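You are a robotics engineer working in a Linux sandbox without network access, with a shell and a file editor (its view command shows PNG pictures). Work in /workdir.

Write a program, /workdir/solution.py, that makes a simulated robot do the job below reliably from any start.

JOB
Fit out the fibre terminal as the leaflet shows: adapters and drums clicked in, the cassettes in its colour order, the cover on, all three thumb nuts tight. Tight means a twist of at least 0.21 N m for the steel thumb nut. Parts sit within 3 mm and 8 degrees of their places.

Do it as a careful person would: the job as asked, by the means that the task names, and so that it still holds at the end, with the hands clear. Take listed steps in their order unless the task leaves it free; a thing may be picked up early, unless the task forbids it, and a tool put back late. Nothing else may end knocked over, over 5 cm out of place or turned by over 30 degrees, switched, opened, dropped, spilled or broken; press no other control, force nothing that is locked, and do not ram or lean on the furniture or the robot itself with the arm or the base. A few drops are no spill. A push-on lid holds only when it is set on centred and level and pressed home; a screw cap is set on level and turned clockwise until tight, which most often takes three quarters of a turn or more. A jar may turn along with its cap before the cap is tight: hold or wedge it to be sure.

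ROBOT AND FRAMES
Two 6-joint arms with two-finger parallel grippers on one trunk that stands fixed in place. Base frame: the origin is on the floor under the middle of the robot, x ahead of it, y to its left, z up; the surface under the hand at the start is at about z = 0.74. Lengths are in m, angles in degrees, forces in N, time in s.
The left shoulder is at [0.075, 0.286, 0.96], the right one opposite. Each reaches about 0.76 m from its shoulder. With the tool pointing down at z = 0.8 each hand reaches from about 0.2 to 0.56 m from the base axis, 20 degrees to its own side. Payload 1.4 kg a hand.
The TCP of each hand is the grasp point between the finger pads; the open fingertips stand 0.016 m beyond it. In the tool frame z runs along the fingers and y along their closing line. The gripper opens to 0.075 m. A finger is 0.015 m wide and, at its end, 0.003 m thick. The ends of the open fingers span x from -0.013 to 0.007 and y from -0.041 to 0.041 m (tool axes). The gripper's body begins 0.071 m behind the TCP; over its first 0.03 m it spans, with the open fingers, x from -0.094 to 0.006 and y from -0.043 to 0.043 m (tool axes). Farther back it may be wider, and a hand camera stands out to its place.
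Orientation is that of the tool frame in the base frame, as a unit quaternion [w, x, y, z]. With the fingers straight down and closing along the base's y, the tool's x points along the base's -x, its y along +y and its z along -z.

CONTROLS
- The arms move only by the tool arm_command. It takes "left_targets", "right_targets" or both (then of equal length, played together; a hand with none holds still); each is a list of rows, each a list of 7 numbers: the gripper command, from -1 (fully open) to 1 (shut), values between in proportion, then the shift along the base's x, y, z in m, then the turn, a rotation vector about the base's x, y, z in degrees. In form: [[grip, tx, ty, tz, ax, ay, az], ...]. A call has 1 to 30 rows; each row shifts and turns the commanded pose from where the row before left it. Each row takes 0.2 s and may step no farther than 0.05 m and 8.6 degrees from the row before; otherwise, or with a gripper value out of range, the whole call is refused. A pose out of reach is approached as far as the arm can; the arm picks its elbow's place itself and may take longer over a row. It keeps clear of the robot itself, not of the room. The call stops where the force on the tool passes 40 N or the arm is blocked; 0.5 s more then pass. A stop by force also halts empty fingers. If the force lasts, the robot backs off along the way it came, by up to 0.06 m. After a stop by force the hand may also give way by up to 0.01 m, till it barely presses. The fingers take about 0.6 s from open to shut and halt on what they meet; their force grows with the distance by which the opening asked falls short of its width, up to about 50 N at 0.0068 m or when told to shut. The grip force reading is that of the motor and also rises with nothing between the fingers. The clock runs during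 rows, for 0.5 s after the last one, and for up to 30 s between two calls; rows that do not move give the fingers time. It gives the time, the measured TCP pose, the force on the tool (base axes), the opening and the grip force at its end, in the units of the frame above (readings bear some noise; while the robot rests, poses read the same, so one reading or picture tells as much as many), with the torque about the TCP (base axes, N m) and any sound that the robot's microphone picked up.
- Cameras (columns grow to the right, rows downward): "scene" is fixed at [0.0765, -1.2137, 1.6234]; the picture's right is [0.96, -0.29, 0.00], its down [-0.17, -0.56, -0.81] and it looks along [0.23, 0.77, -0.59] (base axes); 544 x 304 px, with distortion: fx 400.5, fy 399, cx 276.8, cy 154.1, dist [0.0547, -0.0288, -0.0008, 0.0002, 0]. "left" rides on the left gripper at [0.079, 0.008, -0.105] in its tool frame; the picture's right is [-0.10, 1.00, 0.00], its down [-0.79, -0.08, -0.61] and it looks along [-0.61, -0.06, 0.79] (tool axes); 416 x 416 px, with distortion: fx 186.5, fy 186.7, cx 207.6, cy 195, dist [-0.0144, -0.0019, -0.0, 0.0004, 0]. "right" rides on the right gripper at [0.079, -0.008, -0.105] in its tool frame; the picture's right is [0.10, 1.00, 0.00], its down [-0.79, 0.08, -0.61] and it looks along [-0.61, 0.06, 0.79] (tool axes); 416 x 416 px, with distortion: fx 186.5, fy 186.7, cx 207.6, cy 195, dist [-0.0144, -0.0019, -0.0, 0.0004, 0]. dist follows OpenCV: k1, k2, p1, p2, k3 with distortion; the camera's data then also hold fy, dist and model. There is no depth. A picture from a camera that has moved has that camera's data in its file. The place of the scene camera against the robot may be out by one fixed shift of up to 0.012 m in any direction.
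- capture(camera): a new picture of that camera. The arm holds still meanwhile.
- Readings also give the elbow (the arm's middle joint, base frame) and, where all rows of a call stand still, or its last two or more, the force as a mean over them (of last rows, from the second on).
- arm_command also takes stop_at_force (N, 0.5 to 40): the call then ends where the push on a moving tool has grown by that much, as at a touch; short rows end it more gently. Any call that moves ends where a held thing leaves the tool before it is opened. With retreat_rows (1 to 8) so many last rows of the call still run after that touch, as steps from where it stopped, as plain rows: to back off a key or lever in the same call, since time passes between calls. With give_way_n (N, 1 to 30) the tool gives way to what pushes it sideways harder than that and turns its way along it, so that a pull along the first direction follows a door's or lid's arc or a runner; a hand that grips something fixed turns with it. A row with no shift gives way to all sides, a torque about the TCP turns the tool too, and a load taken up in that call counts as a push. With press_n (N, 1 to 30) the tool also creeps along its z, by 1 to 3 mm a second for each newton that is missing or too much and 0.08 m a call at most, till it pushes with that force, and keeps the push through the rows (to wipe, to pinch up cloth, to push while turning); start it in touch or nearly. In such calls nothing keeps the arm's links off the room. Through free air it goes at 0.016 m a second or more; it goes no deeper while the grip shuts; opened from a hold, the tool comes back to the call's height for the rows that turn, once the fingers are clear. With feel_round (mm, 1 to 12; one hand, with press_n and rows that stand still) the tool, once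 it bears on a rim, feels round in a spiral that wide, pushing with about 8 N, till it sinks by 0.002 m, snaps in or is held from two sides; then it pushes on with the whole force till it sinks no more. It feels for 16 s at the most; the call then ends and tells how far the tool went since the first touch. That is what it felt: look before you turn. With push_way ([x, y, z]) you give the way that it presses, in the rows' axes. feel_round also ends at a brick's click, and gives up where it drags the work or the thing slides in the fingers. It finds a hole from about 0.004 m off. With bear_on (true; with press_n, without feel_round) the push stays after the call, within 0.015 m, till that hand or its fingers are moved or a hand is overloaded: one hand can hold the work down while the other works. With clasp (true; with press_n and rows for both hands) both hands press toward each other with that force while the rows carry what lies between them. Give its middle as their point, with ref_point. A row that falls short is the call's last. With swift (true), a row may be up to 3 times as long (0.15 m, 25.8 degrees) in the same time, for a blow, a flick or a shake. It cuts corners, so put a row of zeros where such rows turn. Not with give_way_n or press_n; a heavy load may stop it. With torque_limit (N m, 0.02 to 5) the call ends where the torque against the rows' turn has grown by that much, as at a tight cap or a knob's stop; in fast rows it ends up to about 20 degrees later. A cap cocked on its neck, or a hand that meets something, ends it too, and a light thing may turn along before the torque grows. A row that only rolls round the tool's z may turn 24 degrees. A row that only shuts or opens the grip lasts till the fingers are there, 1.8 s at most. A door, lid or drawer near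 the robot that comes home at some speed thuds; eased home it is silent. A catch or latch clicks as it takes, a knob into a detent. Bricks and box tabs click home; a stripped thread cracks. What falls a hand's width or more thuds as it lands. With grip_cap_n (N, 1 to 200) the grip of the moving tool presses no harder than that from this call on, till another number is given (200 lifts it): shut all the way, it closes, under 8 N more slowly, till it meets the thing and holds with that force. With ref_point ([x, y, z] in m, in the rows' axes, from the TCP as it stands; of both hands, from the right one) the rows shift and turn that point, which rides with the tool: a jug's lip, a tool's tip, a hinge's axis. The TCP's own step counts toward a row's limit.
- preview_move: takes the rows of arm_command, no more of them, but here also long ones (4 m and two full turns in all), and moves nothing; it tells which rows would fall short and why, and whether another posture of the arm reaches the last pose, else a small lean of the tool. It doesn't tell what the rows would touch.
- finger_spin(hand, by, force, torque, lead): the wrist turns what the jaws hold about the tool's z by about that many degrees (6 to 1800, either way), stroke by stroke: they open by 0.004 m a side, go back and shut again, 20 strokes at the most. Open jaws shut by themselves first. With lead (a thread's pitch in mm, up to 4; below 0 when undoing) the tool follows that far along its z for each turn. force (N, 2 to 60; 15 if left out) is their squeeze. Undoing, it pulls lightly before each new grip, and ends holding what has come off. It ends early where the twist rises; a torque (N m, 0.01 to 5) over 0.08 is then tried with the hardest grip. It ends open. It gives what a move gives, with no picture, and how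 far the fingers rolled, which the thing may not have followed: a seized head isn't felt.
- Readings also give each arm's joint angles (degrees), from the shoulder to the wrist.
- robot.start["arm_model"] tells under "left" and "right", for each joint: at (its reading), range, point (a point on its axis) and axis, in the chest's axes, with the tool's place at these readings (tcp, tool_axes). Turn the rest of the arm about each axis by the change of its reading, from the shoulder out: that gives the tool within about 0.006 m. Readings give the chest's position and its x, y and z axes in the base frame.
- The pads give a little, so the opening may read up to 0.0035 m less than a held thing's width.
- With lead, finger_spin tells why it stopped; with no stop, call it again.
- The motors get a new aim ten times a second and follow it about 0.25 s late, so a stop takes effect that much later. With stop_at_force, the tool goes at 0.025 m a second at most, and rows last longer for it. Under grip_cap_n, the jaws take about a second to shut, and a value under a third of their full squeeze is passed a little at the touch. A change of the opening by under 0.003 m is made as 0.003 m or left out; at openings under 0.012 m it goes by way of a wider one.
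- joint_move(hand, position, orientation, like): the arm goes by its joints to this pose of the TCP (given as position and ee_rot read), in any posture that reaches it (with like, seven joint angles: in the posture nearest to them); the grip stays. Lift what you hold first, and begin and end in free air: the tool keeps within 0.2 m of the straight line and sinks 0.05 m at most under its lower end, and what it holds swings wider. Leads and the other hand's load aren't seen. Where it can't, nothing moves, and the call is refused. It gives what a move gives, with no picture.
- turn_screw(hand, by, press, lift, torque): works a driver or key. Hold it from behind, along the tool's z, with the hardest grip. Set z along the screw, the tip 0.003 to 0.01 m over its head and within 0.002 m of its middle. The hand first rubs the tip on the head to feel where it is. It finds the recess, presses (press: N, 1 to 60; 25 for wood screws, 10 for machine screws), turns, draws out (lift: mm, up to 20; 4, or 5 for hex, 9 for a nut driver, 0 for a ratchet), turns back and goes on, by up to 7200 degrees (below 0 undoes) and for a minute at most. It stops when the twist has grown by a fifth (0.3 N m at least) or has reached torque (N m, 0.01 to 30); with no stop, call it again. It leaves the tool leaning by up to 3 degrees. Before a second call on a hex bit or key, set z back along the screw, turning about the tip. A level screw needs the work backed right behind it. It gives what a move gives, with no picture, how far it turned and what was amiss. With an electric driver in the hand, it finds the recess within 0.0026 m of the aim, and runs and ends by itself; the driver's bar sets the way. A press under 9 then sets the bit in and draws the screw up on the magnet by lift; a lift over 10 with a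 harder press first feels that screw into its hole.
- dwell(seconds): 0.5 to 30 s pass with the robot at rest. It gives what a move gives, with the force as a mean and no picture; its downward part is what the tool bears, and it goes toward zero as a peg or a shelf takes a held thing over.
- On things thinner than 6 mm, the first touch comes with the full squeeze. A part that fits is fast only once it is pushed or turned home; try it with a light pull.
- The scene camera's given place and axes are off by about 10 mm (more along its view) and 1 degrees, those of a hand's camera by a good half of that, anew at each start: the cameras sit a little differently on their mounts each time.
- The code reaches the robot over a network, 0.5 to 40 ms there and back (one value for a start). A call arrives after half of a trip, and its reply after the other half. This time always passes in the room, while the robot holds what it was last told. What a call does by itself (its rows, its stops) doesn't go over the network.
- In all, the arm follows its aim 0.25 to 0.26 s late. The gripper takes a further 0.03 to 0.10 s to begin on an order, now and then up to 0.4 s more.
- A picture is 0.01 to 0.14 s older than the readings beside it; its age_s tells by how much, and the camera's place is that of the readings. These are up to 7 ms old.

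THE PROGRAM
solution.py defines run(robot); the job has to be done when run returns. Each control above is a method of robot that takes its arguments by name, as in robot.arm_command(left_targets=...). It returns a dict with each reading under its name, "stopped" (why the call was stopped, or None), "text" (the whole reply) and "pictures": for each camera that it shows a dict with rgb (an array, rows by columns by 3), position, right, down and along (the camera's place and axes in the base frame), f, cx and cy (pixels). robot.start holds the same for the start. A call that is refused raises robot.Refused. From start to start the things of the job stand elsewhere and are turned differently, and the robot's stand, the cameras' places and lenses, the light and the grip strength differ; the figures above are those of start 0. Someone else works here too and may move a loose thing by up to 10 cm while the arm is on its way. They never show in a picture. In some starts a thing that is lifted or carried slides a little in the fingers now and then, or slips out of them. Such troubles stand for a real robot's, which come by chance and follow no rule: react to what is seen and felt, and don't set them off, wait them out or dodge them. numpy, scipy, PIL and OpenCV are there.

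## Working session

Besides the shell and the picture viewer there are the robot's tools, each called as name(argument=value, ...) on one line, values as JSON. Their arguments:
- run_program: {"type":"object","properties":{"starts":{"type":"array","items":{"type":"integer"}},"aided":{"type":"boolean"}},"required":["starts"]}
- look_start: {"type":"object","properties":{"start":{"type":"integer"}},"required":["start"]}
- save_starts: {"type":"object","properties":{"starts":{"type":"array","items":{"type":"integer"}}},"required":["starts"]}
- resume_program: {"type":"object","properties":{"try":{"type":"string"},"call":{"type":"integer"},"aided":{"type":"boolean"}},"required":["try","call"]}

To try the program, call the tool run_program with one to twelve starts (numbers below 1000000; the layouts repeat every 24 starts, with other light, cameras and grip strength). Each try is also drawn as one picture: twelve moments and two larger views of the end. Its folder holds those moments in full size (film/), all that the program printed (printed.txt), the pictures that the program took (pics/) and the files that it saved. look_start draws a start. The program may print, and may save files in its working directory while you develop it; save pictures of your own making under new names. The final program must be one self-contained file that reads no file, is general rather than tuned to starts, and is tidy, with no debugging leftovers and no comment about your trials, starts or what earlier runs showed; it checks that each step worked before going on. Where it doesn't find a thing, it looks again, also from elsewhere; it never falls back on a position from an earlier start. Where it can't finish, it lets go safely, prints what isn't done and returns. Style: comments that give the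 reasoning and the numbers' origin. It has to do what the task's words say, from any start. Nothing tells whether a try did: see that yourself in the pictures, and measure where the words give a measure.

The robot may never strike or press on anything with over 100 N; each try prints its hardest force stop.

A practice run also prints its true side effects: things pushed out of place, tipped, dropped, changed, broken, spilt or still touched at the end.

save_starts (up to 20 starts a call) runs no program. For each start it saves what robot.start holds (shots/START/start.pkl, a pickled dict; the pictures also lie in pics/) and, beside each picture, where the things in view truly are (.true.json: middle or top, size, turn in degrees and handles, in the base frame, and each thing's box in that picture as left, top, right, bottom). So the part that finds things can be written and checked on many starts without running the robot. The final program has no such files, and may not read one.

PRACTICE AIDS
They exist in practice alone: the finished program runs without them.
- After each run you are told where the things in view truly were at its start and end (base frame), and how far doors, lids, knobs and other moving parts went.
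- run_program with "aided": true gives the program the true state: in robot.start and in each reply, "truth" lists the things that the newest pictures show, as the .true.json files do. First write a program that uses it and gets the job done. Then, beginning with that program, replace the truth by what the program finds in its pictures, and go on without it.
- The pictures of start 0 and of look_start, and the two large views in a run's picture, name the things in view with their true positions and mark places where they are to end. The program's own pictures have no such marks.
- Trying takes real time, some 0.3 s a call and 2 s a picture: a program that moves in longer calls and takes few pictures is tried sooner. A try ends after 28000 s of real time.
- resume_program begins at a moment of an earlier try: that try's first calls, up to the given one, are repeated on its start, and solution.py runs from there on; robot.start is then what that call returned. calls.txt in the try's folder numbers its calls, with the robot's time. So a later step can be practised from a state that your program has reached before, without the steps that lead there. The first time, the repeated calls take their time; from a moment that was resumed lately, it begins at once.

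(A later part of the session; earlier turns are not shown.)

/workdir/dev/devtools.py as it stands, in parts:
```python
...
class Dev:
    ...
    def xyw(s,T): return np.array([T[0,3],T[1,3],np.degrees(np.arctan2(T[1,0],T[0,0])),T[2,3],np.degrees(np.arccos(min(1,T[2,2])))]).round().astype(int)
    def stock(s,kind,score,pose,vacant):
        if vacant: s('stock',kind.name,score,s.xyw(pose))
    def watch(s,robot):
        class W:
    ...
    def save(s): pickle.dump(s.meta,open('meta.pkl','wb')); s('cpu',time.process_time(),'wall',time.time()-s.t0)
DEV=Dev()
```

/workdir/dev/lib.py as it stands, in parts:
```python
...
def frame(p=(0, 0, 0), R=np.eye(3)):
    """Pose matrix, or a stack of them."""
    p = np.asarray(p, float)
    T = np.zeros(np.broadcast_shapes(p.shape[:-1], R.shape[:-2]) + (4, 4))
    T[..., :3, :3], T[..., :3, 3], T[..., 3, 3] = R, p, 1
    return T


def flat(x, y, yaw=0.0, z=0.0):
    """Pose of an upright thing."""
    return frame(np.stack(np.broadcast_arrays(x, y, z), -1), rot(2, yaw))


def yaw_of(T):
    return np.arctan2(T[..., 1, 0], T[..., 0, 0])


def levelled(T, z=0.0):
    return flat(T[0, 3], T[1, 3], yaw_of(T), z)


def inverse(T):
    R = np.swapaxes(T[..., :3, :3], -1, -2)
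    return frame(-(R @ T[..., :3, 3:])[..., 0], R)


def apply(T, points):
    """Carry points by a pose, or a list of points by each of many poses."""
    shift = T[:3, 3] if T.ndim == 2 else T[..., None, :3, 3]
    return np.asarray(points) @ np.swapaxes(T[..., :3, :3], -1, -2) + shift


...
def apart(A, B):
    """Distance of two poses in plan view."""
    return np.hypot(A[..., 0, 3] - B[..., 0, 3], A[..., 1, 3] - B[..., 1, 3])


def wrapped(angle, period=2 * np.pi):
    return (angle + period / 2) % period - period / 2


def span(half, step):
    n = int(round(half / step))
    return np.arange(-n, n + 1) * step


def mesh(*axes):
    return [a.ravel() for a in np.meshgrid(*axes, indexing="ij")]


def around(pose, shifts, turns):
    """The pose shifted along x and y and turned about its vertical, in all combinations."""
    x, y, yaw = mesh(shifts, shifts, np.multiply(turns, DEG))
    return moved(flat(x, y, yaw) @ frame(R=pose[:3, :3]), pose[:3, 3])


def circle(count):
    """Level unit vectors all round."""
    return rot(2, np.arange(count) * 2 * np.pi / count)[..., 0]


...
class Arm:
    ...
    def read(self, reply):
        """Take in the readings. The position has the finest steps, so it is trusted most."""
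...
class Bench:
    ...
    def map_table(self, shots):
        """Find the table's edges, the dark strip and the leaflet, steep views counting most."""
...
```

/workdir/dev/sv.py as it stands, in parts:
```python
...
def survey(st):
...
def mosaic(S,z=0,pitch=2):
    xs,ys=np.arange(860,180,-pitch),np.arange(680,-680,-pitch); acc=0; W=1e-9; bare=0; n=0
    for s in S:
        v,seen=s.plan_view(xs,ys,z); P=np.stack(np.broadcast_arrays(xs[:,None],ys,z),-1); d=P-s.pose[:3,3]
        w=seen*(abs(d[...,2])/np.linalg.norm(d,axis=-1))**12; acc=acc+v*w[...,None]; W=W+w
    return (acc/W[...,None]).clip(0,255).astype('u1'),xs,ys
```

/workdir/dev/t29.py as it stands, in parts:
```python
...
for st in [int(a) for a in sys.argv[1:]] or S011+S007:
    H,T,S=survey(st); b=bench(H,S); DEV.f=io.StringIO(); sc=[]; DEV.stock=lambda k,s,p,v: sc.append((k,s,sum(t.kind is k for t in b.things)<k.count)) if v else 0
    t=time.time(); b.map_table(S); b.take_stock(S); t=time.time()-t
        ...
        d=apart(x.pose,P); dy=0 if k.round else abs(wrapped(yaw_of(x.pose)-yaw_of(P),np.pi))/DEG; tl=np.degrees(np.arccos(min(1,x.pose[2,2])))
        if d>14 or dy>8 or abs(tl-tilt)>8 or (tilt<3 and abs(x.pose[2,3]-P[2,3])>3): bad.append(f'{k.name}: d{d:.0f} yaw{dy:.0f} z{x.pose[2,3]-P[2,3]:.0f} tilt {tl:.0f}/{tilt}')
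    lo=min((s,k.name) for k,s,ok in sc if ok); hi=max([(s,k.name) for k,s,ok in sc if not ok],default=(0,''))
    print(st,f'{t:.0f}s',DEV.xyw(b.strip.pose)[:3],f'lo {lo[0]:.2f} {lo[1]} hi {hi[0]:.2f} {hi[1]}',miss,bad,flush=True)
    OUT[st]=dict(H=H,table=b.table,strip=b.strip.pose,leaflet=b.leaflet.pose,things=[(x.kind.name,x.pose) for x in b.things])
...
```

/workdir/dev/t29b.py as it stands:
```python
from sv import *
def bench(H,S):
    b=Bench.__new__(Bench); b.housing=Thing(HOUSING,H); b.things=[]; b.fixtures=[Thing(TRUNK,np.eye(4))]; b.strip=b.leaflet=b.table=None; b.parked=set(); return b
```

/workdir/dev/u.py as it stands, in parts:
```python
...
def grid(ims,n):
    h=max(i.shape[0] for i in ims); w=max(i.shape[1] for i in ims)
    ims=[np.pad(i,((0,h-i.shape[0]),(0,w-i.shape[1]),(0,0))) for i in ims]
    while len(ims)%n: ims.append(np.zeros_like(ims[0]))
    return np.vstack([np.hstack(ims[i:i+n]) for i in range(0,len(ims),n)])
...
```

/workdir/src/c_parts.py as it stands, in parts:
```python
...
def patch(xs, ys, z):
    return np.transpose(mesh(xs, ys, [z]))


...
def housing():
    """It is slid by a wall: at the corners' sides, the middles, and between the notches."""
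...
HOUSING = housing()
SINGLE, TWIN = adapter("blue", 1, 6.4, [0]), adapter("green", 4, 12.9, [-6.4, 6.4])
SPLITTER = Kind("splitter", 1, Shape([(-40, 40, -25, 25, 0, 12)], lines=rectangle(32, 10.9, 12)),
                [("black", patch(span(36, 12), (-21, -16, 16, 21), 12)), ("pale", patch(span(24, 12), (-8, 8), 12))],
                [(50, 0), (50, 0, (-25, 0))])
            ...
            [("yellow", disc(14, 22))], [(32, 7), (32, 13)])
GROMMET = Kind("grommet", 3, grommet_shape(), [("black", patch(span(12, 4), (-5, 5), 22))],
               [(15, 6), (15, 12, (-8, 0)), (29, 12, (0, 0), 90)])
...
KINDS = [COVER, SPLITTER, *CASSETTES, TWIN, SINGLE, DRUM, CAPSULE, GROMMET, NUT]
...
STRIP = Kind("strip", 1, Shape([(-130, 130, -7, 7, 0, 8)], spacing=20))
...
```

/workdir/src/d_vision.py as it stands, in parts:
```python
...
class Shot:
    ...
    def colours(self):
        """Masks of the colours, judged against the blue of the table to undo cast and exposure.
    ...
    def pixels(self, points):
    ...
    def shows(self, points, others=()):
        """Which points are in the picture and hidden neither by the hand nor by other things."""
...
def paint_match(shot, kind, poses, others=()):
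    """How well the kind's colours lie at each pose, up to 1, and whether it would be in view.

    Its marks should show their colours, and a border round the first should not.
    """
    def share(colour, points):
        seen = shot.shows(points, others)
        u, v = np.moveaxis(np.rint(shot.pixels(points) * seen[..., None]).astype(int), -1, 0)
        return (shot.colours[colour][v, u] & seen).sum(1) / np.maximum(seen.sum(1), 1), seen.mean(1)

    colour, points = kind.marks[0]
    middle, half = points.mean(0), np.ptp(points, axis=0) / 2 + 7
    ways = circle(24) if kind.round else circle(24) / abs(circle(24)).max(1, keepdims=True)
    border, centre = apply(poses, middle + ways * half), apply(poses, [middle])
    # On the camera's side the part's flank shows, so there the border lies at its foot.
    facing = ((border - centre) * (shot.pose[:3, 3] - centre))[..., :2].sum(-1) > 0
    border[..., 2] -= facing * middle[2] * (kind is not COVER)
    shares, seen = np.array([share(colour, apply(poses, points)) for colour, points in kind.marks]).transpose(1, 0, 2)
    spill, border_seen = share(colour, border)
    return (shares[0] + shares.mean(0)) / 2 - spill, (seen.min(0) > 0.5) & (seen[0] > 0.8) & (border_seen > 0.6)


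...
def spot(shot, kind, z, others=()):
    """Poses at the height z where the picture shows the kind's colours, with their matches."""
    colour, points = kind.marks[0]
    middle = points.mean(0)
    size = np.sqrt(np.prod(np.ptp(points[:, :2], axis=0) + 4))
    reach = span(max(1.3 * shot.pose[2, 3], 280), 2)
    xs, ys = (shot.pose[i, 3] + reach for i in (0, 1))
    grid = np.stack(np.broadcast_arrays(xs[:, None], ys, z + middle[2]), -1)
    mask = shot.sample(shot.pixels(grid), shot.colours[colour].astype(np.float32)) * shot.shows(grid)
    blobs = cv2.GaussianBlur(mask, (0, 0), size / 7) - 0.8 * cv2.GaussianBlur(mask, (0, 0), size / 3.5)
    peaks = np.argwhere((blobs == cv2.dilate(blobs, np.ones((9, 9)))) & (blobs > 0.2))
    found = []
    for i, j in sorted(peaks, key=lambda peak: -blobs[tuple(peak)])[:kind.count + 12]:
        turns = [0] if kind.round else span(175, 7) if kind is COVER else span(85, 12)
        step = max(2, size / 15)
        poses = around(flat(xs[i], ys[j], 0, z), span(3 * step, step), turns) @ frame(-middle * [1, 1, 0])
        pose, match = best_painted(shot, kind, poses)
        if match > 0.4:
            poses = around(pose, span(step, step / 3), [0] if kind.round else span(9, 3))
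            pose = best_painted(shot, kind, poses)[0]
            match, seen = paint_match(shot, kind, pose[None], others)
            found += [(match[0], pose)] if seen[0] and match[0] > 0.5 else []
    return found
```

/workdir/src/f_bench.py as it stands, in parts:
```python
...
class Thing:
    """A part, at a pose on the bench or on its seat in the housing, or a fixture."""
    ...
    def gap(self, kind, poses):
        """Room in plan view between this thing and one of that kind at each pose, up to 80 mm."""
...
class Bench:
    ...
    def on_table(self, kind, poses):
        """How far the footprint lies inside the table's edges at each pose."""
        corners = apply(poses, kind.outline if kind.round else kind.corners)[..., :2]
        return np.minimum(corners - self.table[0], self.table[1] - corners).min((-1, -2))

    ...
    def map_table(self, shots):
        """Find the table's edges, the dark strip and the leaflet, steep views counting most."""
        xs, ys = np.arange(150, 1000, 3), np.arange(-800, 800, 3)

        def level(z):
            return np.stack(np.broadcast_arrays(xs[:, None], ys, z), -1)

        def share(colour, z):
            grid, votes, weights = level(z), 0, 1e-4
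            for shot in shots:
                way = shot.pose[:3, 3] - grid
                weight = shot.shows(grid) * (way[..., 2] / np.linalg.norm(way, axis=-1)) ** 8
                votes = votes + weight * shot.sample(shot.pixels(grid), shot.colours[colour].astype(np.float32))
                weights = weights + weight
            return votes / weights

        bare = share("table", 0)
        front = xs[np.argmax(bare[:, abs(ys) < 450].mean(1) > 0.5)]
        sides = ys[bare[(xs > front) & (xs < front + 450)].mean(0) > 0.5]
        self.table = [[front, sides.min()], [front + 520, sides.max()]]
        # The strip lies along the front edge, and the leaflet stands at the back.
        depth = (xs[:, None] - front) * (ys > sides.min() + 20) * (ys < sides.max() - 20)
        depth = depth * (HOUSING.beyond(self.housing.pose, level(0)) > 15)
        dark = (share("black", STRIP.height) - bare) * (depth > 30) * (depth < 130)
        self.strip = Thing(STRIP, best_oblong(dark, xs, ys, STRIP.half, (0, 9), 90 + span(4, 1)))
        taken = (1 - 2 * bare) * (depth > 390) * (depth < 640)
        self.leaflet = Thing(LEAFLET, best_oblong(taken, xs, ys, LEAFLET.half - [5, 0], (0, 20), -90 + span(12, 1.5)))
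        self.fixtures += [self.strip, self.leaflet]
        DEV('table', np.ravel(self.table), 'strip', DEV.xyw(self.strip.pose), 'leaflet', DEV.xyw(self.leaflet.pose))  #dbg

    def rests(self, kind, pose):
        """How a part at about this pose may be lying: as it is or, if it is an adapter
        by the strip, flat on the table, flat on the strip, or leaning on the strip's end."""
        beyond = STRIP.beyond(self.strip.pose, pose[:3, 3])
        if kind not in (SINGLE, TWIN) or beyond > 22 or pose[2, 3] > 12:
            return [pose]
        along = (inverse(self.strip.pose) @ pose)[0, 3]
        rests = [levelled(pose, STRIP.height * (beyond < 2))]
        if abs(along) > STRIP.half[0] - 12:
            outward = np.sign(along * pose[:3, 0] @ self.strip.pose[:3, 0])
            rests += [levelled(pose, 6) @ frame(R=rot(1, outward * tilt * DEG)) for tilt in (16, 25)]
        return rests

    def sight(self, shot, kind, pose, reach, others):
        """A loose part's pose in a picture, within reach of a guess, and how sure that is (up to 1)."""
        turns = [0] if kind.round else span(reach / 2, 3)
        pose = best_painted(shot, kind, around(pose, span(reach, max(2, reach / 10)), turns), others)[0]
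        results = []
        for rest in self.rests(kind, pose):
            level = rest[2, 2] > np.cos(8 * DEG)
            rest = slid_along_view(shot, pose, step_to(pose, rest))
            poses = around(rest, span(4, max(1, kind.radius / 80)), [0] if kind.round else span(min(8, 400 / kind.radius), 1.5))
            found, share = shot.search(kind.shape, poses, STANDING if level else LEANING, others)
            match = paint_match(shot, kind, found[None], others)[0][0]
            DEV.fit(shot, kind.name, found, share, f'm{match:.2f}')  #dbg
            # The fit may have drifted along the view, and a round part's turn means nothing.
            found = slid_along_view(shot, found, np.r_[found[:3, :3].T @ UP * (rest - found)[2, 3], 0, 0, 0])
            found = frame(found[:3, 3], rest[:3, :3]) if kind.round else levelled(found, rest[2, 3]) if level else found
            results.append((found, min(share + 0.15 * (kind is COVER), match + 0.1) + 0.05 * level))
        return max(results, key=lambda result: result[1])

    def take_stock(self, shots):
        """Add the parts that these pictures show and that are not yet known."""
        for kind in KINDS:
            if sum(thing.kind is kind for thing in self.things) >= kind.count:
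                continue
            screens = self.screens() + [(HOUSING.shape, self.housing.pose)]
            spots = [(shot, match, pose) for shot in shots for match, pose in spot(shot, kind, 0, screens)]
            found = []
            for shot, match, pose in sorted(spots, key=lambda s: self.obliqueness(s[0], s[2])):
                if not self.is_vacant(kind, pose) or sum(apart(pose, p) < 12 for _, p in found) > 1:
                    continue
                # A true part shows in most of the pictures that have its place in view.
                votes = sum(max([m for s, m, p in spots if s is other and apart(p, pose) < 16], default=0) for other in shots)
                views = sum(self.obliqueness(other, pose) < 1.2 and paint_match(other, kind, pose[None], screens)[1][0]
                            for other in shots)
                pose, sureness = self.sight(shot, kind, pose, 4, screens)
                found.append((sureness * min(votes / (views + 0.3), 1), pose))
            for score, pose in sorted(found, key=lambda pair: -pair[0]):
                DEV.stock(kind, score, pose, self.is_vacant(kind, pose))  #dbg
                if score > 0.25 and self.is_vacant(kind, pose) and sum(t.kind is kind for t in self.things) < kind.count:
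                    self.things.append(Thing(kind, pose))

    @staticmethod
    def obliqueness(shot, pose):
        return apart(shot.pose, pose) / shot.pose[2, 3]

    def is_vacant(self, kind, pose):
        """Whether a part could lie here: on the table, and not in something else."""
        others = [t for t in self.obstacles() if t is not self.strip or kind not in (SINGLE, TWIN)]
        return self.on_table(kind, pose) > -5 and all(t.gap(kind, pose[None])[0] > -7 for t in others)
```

View /workdir/v/a.png

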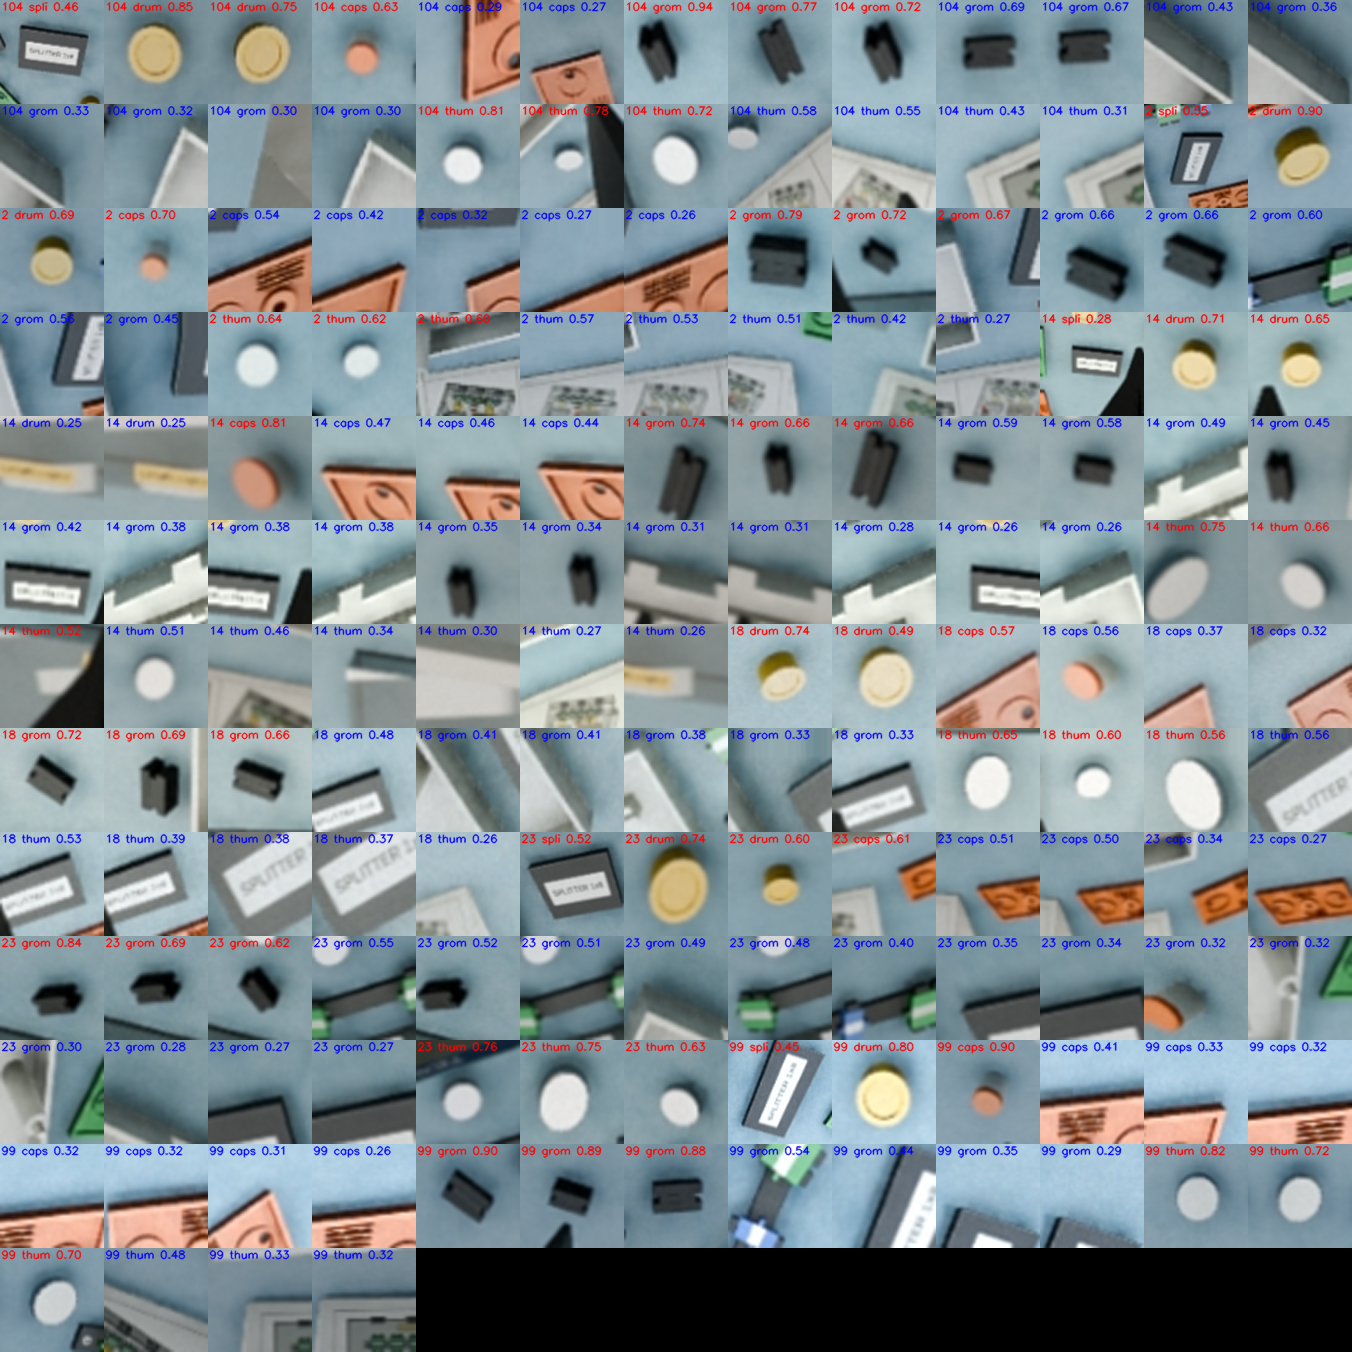

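```bash
cd /workdir; export OMP_NUM_THREADS=1 OPENBLAS_NUM_THREADS=1; python - <<'E'
p='src/c_parts.py'; s=open(p).read()
s=s.replace('''[("black", patch(span(36, 12), (-21, -16, 16, 21), 12)), ("pale", patch(span(24, 12), (-8, 8), 12))],''',
'''[("pale", patch(span(29, 9.7), (-8.5, 8.5), 12)), ("black", patch(span(36, 12), (-21, -16, 16, 21), 12))],''')
open(p,'w').write(s)
p='src/d_vision.py'; s=open(p).read()
s=s.replace("return (shares[0] + shares.mean(0)) / 2 - spill, (seen","return (shares[0] + shares.mean(0)) / 2 - 2 * spill, (seen")
s=s.replace("        if match > 0.4:\n","        if match > 0.2:\n").replace("if seen[0] and match[0] > 0.5 else []","if seen[0] and match[0] > 0.35 else []")
open(p,'w').write(s)
p='src/f_bench.py'; s=open(p).read()
a=s.index('    def rests'); b=s.index('    def sight(')
s=s[:a]+'''    def rests(self, kind, pose):
        """How a part at about this pose may be lying: as it is or, if it is an adapter,
        flat on the table, flat across the strip, or leaning on the strip's end."""
        along, across, _ = (inverse(self.strip.pose) @ pose)[:3, 3]
        past_end = abs(along) - STRIP.half[0]
        if kind not in (SINGLE, TWIN) or abs(across) > 20 or past_end > 25 or pose[2, 3] > 12:
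            return [pose]
        square = yaw_of(pose) + wrapped(yaw_of(self.strip.pose) - yaw_of(pose), np.pi)
        rests = [flat(*pose[:2, 3], yaw, STRIP.height) for yaw in (yaw_of(pose), square) if past_end < 10]
        if past_end > -15:
            outward = np.sign(along * np.cos(square - yaw_of(self.strip.pose)))
            rests += [flat(*pose[:2, 3], square, 6) @ frame(R=rot(1, outward * tilt * DEG)) for tilt in (16, 25)]
        return rests + [levelled(pose)] * bool(past_end > 0)

'''+s[b:]
a=s.index('    def take_stock'); b=s.index('    def is_vacant')
s=s[:a]+'''    def take_stock(self, shots):
        """Add the parts that these pictures show and that are not yet known.

        A true part shows in most of the pictures that have its place in view, though up to
        30 mm elsewhere; steep views count most.
        """
        def weight(shot, pose):
            return (1 + (apart(shot.pose, pose) / shot.pose[2, 3]) ** 2) ** -2

        def namesakes(pose):
            near = [min(spots[shot], key=lambda s: apart(s[1], pose), default=None) for shot in shots]
            return [(shot, s) for shot, s in zip(shots, near) if s and apart(s[1], pose) < 30]

        def support(pose):
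            votes = {shot: match for shot, (match, _) in namesakes(pose)}
            views = [shot for shot in shots if shot in votes or paint_match(shot, kind, pose[None], screens)[1][0]]
            return np.average([votes.get(shot, 0) for shot in views] + [0], weights=[weight(s, pose) for s in views] + [0.1])

        def claim(pose):
            for shot, taken in namesakes(pose):
                spots[shot] = [s for s in spots[shot] if s is not taken]

        for kind in KINDS:
            known = [thing for thing in self.things if thing.kind is kind]
            if len(known) == kind.count:
                continue
            screens = self.screens(*known) + [(HOUSING.shape, self.housing.pose)]
            spots = {shot: spot(shot, kind, 0, screens) for shot in shots}
            for thing in known:
                claim(thing.pose)
            while len(known) < kind.count:
                rated = [(support(pose) * match ** 0.5, weight(shot, pose), shot, pose)
                         for shot in shots for match, pose in spots[shot] if self.is_vacant(kind, pose)]
                score, _, shot, pose = max(rated, key=lambda r: r[0] * r[1] ** 0.3, default=(0, 0, 0, 0))
                if score < 0.25:
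                    break
                claim(pose)
                pose, sureness = self.sight(shot, kind, pose, 4, screens)
                DEV.stock(kind, score, pose, sureness)  #dbg
                if sureness > 0.3:
                    known.append(Thing(kind, pose))
                    self.things.append(known[-1])
            DEV.rest(kind, [(support(pose) * match ** 0.5, pose) for shot in shots for match, pose in spots[shot] if self.is_vacant(kind, pose)])  #dbg

'''+s[b:]
s=s.replace("[front + 520, sides.max()]","[front + 640, sides.max()]")
s=s.replace('''        return self.on_table(kind, pose) > -5 and all(t.gap(kind, pose[None])[0] > -7 for t in others)''',
'''        return self.on_table(kind, pose) > -15 and all(t.gap(kind, pose[None])[0] > -7 - kind.radius / 8 for t in others)''')
open(p,'w').write(s)
p='dev/devtools.py'; s=open(p).read()
s=s.replace('''    def stock(s,kind,score,pose,vacant):
        if vacant: s('stock',kind.name,score,s.xyw(pose))
''','''    def stock(s,kind,score,pose,sure): s('stock',kind.name,score,sure,s.xyw(pose))
    def rest(s,kind,rated): pass
''')
open(p,'w').write(s)
p='dev/t29.py'; s=open(p).read()
s=s.replace("DEV.stock=lambda k,s,p,v: sc.append((k,s,sum(t.kind is k for t in b.things)<k.count)) if v else 0","DEV.stock=lambda k,s,p,v: (sc.append((k,s,True)),su.append((v,k.name))); su=[]; DEV.rest=lambda k,r: sc.extend((k,s,False) for s,p in r)")
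s=s.replace("if d>14 or","if d>25 or").replace("',miss,bad","',f'sure {min(su)[0]:.2f} {min(su)[1]}',miss,bad").replace("DEV.xyw(b.strip.pose)[:3],f'lo","f'lo")
open(p,'w').write(s)
E
./build; cd dev; (python t29.py 96 99 100 101 104 110 111 112 114 115 116 118 > o1.txt &  python t29.py 1 2 3 7 9 12 13 14 17 18 22 23 > o2.txt; wait); cat o1.txt o2.txt | cut -c1-250
```

```text
96 27s lo 0.39 green adapter hi 0.81 grommet sure 0.66 grommet [] ['grommet: d61 yaw82 z0 tilt 0/0']
99 30s lo 0.43 green adapter hi 0.93 grommet sure 0.70 thumb nut [] ['green adapter: d7 yaw1 z10 tilt 0/15']
100 29s lo 0.51 green adapter hi 0.80 grommet sure 0.55 grommet [] ['grommet: d44 yaw44 z0 tilt 0/0']
101 29s lo 0.52 green adapter hi 0.77 grommet sure 0.35 grommet [] ['grommet: d244 yaw84 z0 tilt 0/0']
104 33s lo 0.48 blue adapter hi 0.90 grommet sure 0.59 grommet [] ['grommet: d350 yaw59 z0 tilt 0/0']
110 35s lo 0.28 green adapter hi 0.83 grommet sure -0.01 green adapter ['green adapter'] ['grommet: d344 yaw63 z0 tilt 0/0', 'green adapter: d59 yaw0 z0 tilt 0/0']
111 33s lo 0.56 brown cassette hi 0.81 grommet sure 0.46 grommet [] ['grommet: d93 yaw41 z0 tilt 0/0']
112 26s lo 0.37 green adapter hi 0.70 grommet sure 0.23 orange cassette [] []
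114 22s lo 0.25 green adapter hi 0.83 grommet sure 0.11 green adapter ['green adapter'] ['green adapter: d8 yaw0 z1 tilt 0/18', 'green adapter: d63 yaw1 z0 tilt 0/0']
115 25s lo 0.42 green adapter hi 0.87 grommet sure 0.57 capsule [] ['green adapter: d5 yaw1 z8 tilt 0/0', 'green adapter: d3 yaw0 z-8 tilt 0/0']
116 25s lo 0.45 green adapter hi 0.84 grommet sure 0.75 thumb nut [] []
118 24s lo 0.46 drum hi 0.89 grommet sure 0.69 capsule [] []
1 19s lo 0.43 green adapter hi 0.84 grommet sure 0.71 thumb nut [] []
2 21s lo 0.34 green adapter hi 0.85 grommet sure 0.23 grommet ['thumb nut'] ['thumb nut: d473 yaw0 z0 tilt 0/0']
3 20s lo 0.47 blue adapter hi 0.77 grommet sure 0.66 thumb nut [] ['green adapter: d1 yaw3 z2 tilt 0/15']
7 18s lo 0.29 green adapter hi 0.77 grommet sure 0.15 green adapter ['green adapter'] ['grommet: d231 yaw66 z0 tilt 0/0', 'green adapter: d51 yaw1 z0 tilt 0/0']
9 18s lo 0.28 drum hi 0.76 grommet sure 0.32 drum [] ['blue adapter: d12 yaw75 z0 tilt 0/0']
12 21s lo 0.29 green adapter hi 0.71 grommet sure 0.44 grommet [] ['grommet: d310 yaw7 z0 tilt 0/0', 'grommet: d152 yaw4 z0 tilt 0/0', 'green adapter: d7 yaw9 z8 tilt 0/21']
13 23s lo 0.34 green adapter hi 0.78 grommet sure 0.38 blue adapter ['green adapter'] ['grommet: d341 yaw85 z0 tilt 0/0', 'blue adapter: d12 yaw84 z0 tilt 0/0', 'green adapter: d48 yaw0 z0 tilt 0/0']
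14 23s lo 0.50 green adapter hi 0.73 grommet sure 0.62 thumb nut ['cover'] []
17 23s lo 0.27 drum hi 0.77 grommet sure 0.39 grommet [] ['grommet: d303 yaw24 z0 tilt 0/0']
18 20s lo 0.33 cover hi 0.83 grommet sure 0.65 thumb nut [] []
22 20s lo 0.53 green adapter hi 0.87 grommet sure 0.35 grommet ['cover'] ['grommet: d153 yaw50 z0 tilt 0/0', 'green adapter: d8 yaw4 z9 tilt 0/25']
23 24s lo 0.40 green adapter hi 0.78 grommet sure 0.46 grommet [] ['capsule: d712 yaw0 z0 tilt 0/0', 'grommet: d265 yaw50 z0 tilt 0/0', 'green adapter: d2 yaw1 z-8 tilt 0/0', 'green adapter: d6 yaw1 z8 tilt 0/22']
```

```bash
cd /workdir; export OMP_NUM_THREADS=1 OPENBLAS_NUM_THREADS=1; python - <<'E'
p='src/c_parts.py'; s=open(p).read()
s=s.replace('''[("black", patch(span(12, 4), (-5, 5), 22))],''','''[("black", np.transpose(mesh(span(12, 6), (-5, 5), (2, 20))))],''')
open(p,'w').write(s)
p='src/d_vision.py'; s=open(p).read()
s=s.replace('''    middle, half = points.mean(0), np.ptp(points, axis=0) / 2 + 7
''','''    middle, half = np.r_[points.mean(0)[:2], points[:, 2].max()], np.ptp(points, axis=0) / 2 + 7
''')
s=s.replace('''            found += [(match[0], pose)] if seen[0] and match[0] > 0.35 else []
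    return found''','''            found += [(match[0], pose)] if seen[0] and match[0] > 0.35 else []
    found.sort(key=lambda spot: -spot[0])
    return [spot for i, spot in enumerate(found) if all(apart(spot[1], p) > 1.4 * kind.radius for _, p in found[:i])]''')
open(p,'w').write(s)
E
./build; cd dev; cat > t33.py <<'E'
from sv import *; import io
from t29b import bench
ims=[]
k=KINDS[sys.argv[1].replace('_',' ')]
COL=dict(green=(0,200,0),blue=(0,0,255),yellow=(255,255,0),orange=(255,128,0),brown=(120,60,0),black=(0,0,0),pale=(255,255,255),table=(150,190,200))
for st in [int(a) for a in sys.argv[2:]]:
    H,T,S=survey(st); P=[p for kk,p,t in T if kk is k]; c=np.mean([p[:3,3] for p in P],0)
    for sh in sorted([x for x in S if x.shows(c[None])[0]],key=lambda x:apart(x.pose,frame(c)))[:2]:
        m=np.full(sh.rgb.shape,128,'u1')
        for n,col in COL.items(): m[sh.colours[n]]=col
        uv=sh.pixels(c); r=85; o=(uv-r).round().astype(int).clip(0,416-2*r)
        a,bb=[up(x[o[1]:o[1]+2*r,o[0]:o[0]+2*r],2,cv2.INTER_NEAREST).copy() for x in (sh.rgb,m)]
        for mt,p in spot(sh,k,0):
            q=(sh.pixels(apply(p,k.corners[[1,3,7,5]]))-o)*2; cv2.polylines(a,[(q*8).astype(np.int32)],True,(255,0,0),1,cv2.LINE_AA,3); cv2.putText(a,f'{mt:.2f}',tuple(q.max(0).astype(int).tolist()),0,.4,(255,0,0),1,cv2.LINE_AA)
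        cv2.putText(a,f'{st}',(3,14),0,.45,(255,0,0),1,cv2.LINE_AA); ims+=[a,bb]
save('a',grid(ims,4))
E
python t33.py green_adapter 110 114 7 13
```

```text
(no output)
```

View /workdir/v/a.png

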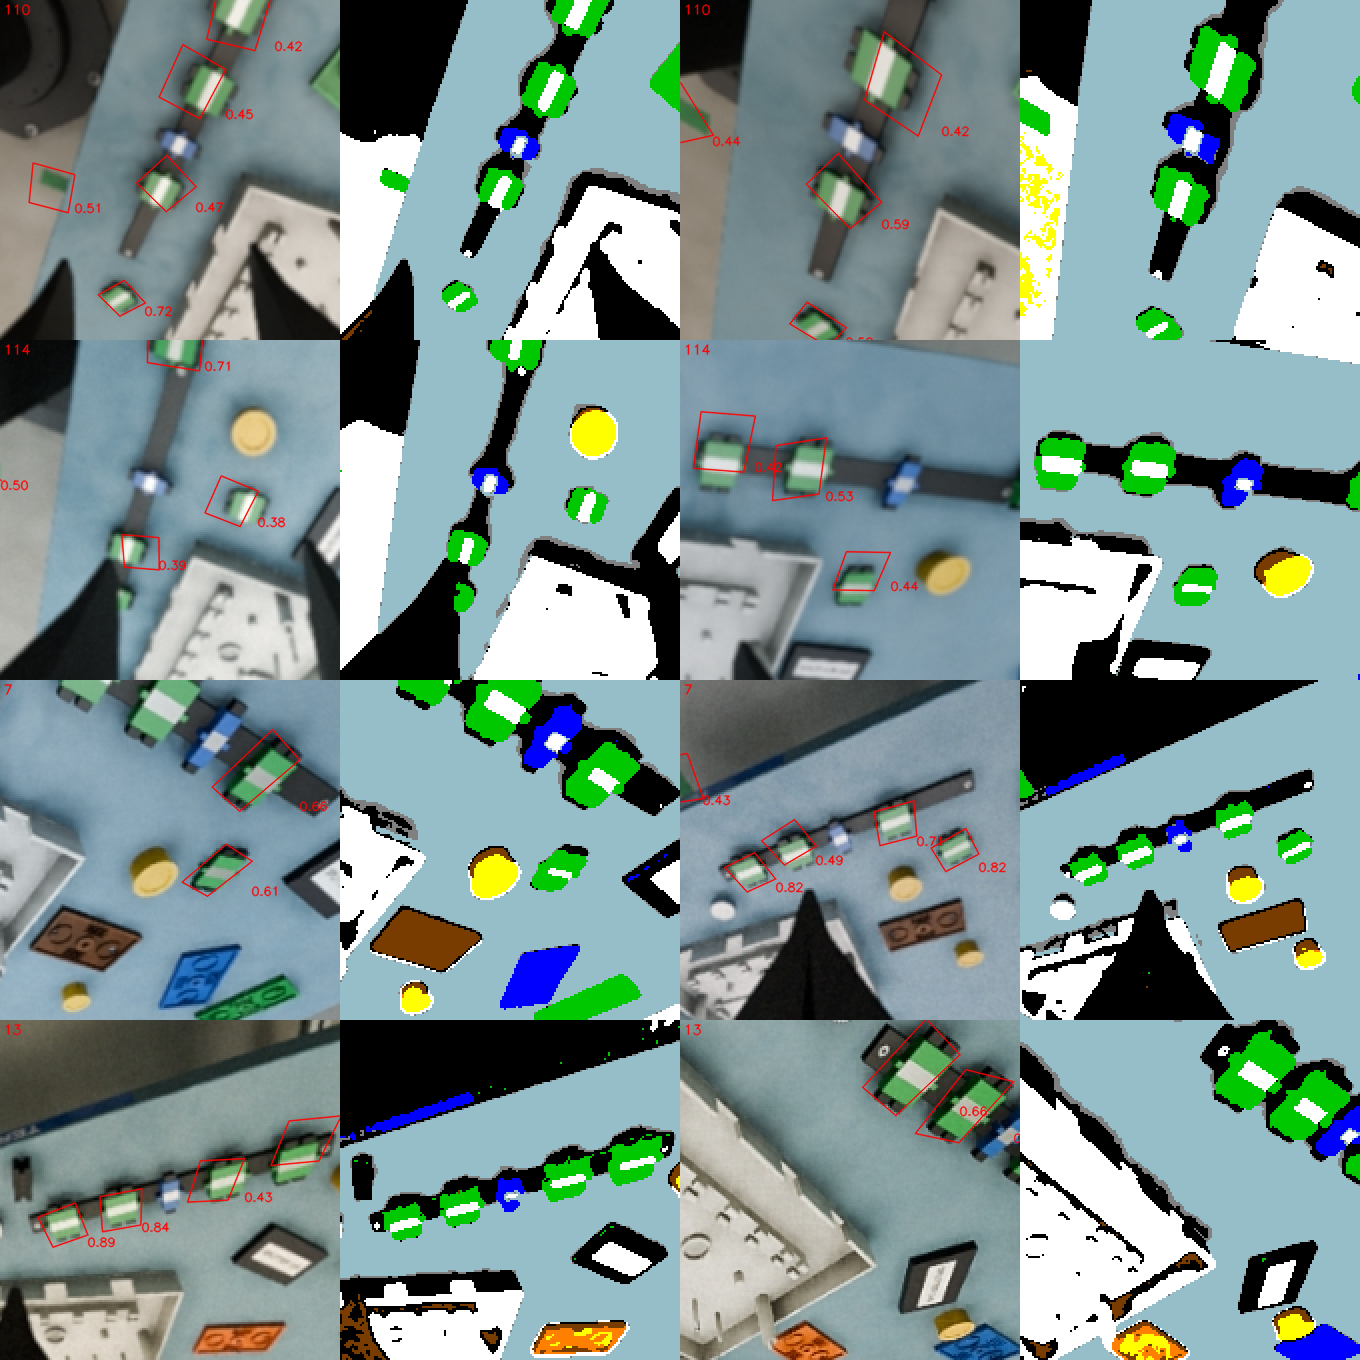

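```bash
cd /workdir; export OMP_NUM_THREADS=1 OPENBLAS_NUM_THREADS=1; python - <<'E'
p='src/d_vision.py'; s=open(p).read()
s=s.replace('''        turns = [0] if kind.round else span(175, 7) if kind is COVER else span(85, 12)
        step = max(2, size / 15)
        poses = around(flat(xs[i], ys[j], 0, z), span(3 * step, step), turns) @ frame(-middle * [1, 1, 0])
''','''        turns = [0] if kind.round else span(175, 7) if kind is COVER else span(85, 15)
        step = max(3, size / 10)
        poses = around(flat(xs[i], ys[j], 0, z), span(max(3 * step, 11), step), turns) @ frame(-middle * [1, 1, 0])
''')
s=s.replace("span(step, step / 3), [0] if kind.round else span(9, 3))","span(step, step / 3), [0] if kind.round else span(12, 3))")
s=s.replace("[:kind.count + 12]:","[:2 * kind.count + 8]:")
open(p,'w').write(s)
E
./build; cd dev; (python t29.py 96 99 100 101 104 110 111 112 114 115 116 118 > o1.txt &  python t29.py 1 2 3 7 9 12 13 14 17 18 22 23 > o2.txt; wait); cat o1.txt o2.txt | cut -c1-250
```

```text
96 24s lo 0.68 orange cassette hi 0.61 grommet sure 0.71 cover [] []
99 22s lo 0.53 brown cassette hi 0.80 grommet sure 0.71 thumb nut [] ['green adapter: d7 yaw0 z10 tilt 0/15']
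100 26s lo 0.75 orange cassette hi 0.80 grommet sure 0.56 grommet [] ['grommet: d44 yaw44 z0 tilt 0/0']
101 23s lo 0.67 cover hi 0.77 grommet sure 0.55 grommet [] ['grommet: d244 yaw84 z0 tilt 0/0']
104 28s lo 0.75 orange cassette hi 0.64 grommet sure 0.64 thumb nut [] []
110 31s lo 0.51 blue cassette hi 0.61 grommet sure 0.61 capsule [] []
111 25s lo 0.59 brown cassette hi 0.81 grommet sure 0.54 grommet [] ['grommet: d93 yaw41 z0 tilt 0/0']
112 23s lo 0.65 orange cassette hi 0.59 grommet sure 0.66 cover [] []
114 24s lo 0.56 green adapter hi 0.79 grommet sure 0.66 brown cassette [] ['green adapter: d8 yaw0 z1 tilt 0/18']
115 22s lo 0.50 brown cassette hi 0.71 grommet sure 0.57 capsule [] ['green adapter: d5 yaw0 z8 tilt 0/0', 'green adapter: d1 yaw1 z-8 tilt 0/0']
116 22s lo 0.62 brown cassette hi 0.75 grommet sure 0.60 cover [] []
118 21s lo 0.46 drum hi 0.72 grommet sure 0.68 capsule [] ['green adapter: d7 yaw1 z9 tilt 0/25']
1 15s lo 0.53 orange cassette hi 0.68 grommet sure 0.71 thumb nut [] []
2 16s lo 0.51 green cassette hi 0.58 grommet sure 0.66 thumb nut ['thumb nut'] ['thumb nut: d473 yaw0 z0 tilt 0/0']
3 18s lo 0.61 brown cassette hi 0.52 capsule sure 0.63 thumb nut [] ['green adapter: d1 yaw3 z2 tilt 0/15']
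7 22s lo 0.41 orange cassette hi 0.54 grommet sure 0.45 green cassette [] []
9 16s lo 0.28 drum hi 0.52 capsule sure 0.32 drum [] []
12 18s lo 0.55 drum hi 0.54 grommet sure 0.44 cover [] []
13 19s lo 0.36 green cassette hi 0.33 capsule sure 0.57 green cassette [] []
14 22s lo 0.62 brown cassette hi 0.51 thumb nut sure 0.62 thumb nut ['cover'] []
17 21s lo 0.55 orange cassette hi 0.55 grommet sure 0.71 thumb nut [] []
18 18s lo 0.37 drum hi 0.62 thumb nut sure 0.69 thumb nut ['cover'] []
22 19s lo 0.39 thumb nut hi 0.62 grommet sure 0.62 green adapter ['cover'] ['green adapter: d5 yaw2 z9 tilt 0/25', 'green adapter: d6 yaw1 z-2 tilt 17/0']
23 17s lo 0.40 orange cassette hi 0.39 grommet sure 0.27 capsule ['capsule'] ['grommet: d305 yaw32 z0 tilt 0/0', 'green adapter: d0 yaw1 z0 tilt 0/22']
```

```bash
cd /workdir/dev; export OMP_NUM_THREADS=1 OPENBLAS_NUM_THREADS=1; cat > t34.py <<'E'
from sv import *; import io
from t29b import bench
ims=[]; k0=KINDS[sys.argv[1].replace('_',' ')]
for st in [int(a) for a in sys.argv[2:]]:
    H,T,S=survey(st); b=bench(H,S); DEV.f=io.StringIO(); b.map_table(S); rest=[]
    DEV.rest=lambda k,r: rest.extend(r) if k is k0 else 0
    b.take_stock(S); im,xs,ys=mosaic(S); px=lambda p: np.c_[680-p[:,1],860-p[:,0]]/2
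    for x in b.things+b.fixtures[1:]:
        cv2.polylines(im,[(px(apply(x.pose,x.kind.outline))*8).astype(np.int32)],True,(255,0,0) if x.kind is k0 else (255,255,0),1,cv2.LINE_AA,3)
    for s,p in rest:
        if s>.3: u=px(p[None,:3,3])[0].astype(int).tolist(); cv2.circle(im,u,2,(255,0,255),-1); cv2.putText(im,f'{s:.2f}',u,0,.35,(255,0,255),1,cv2.LINE_AA)
    cv2.putText(im,f'{st}',(3,14),0,.45,(255,0,0),1,cv2.LINE_AA); ims.append(im)
save('a',grid(ims,2))
E
python t34.py grommet 100 101 111 23 22 14
```

```text
(no output)
```

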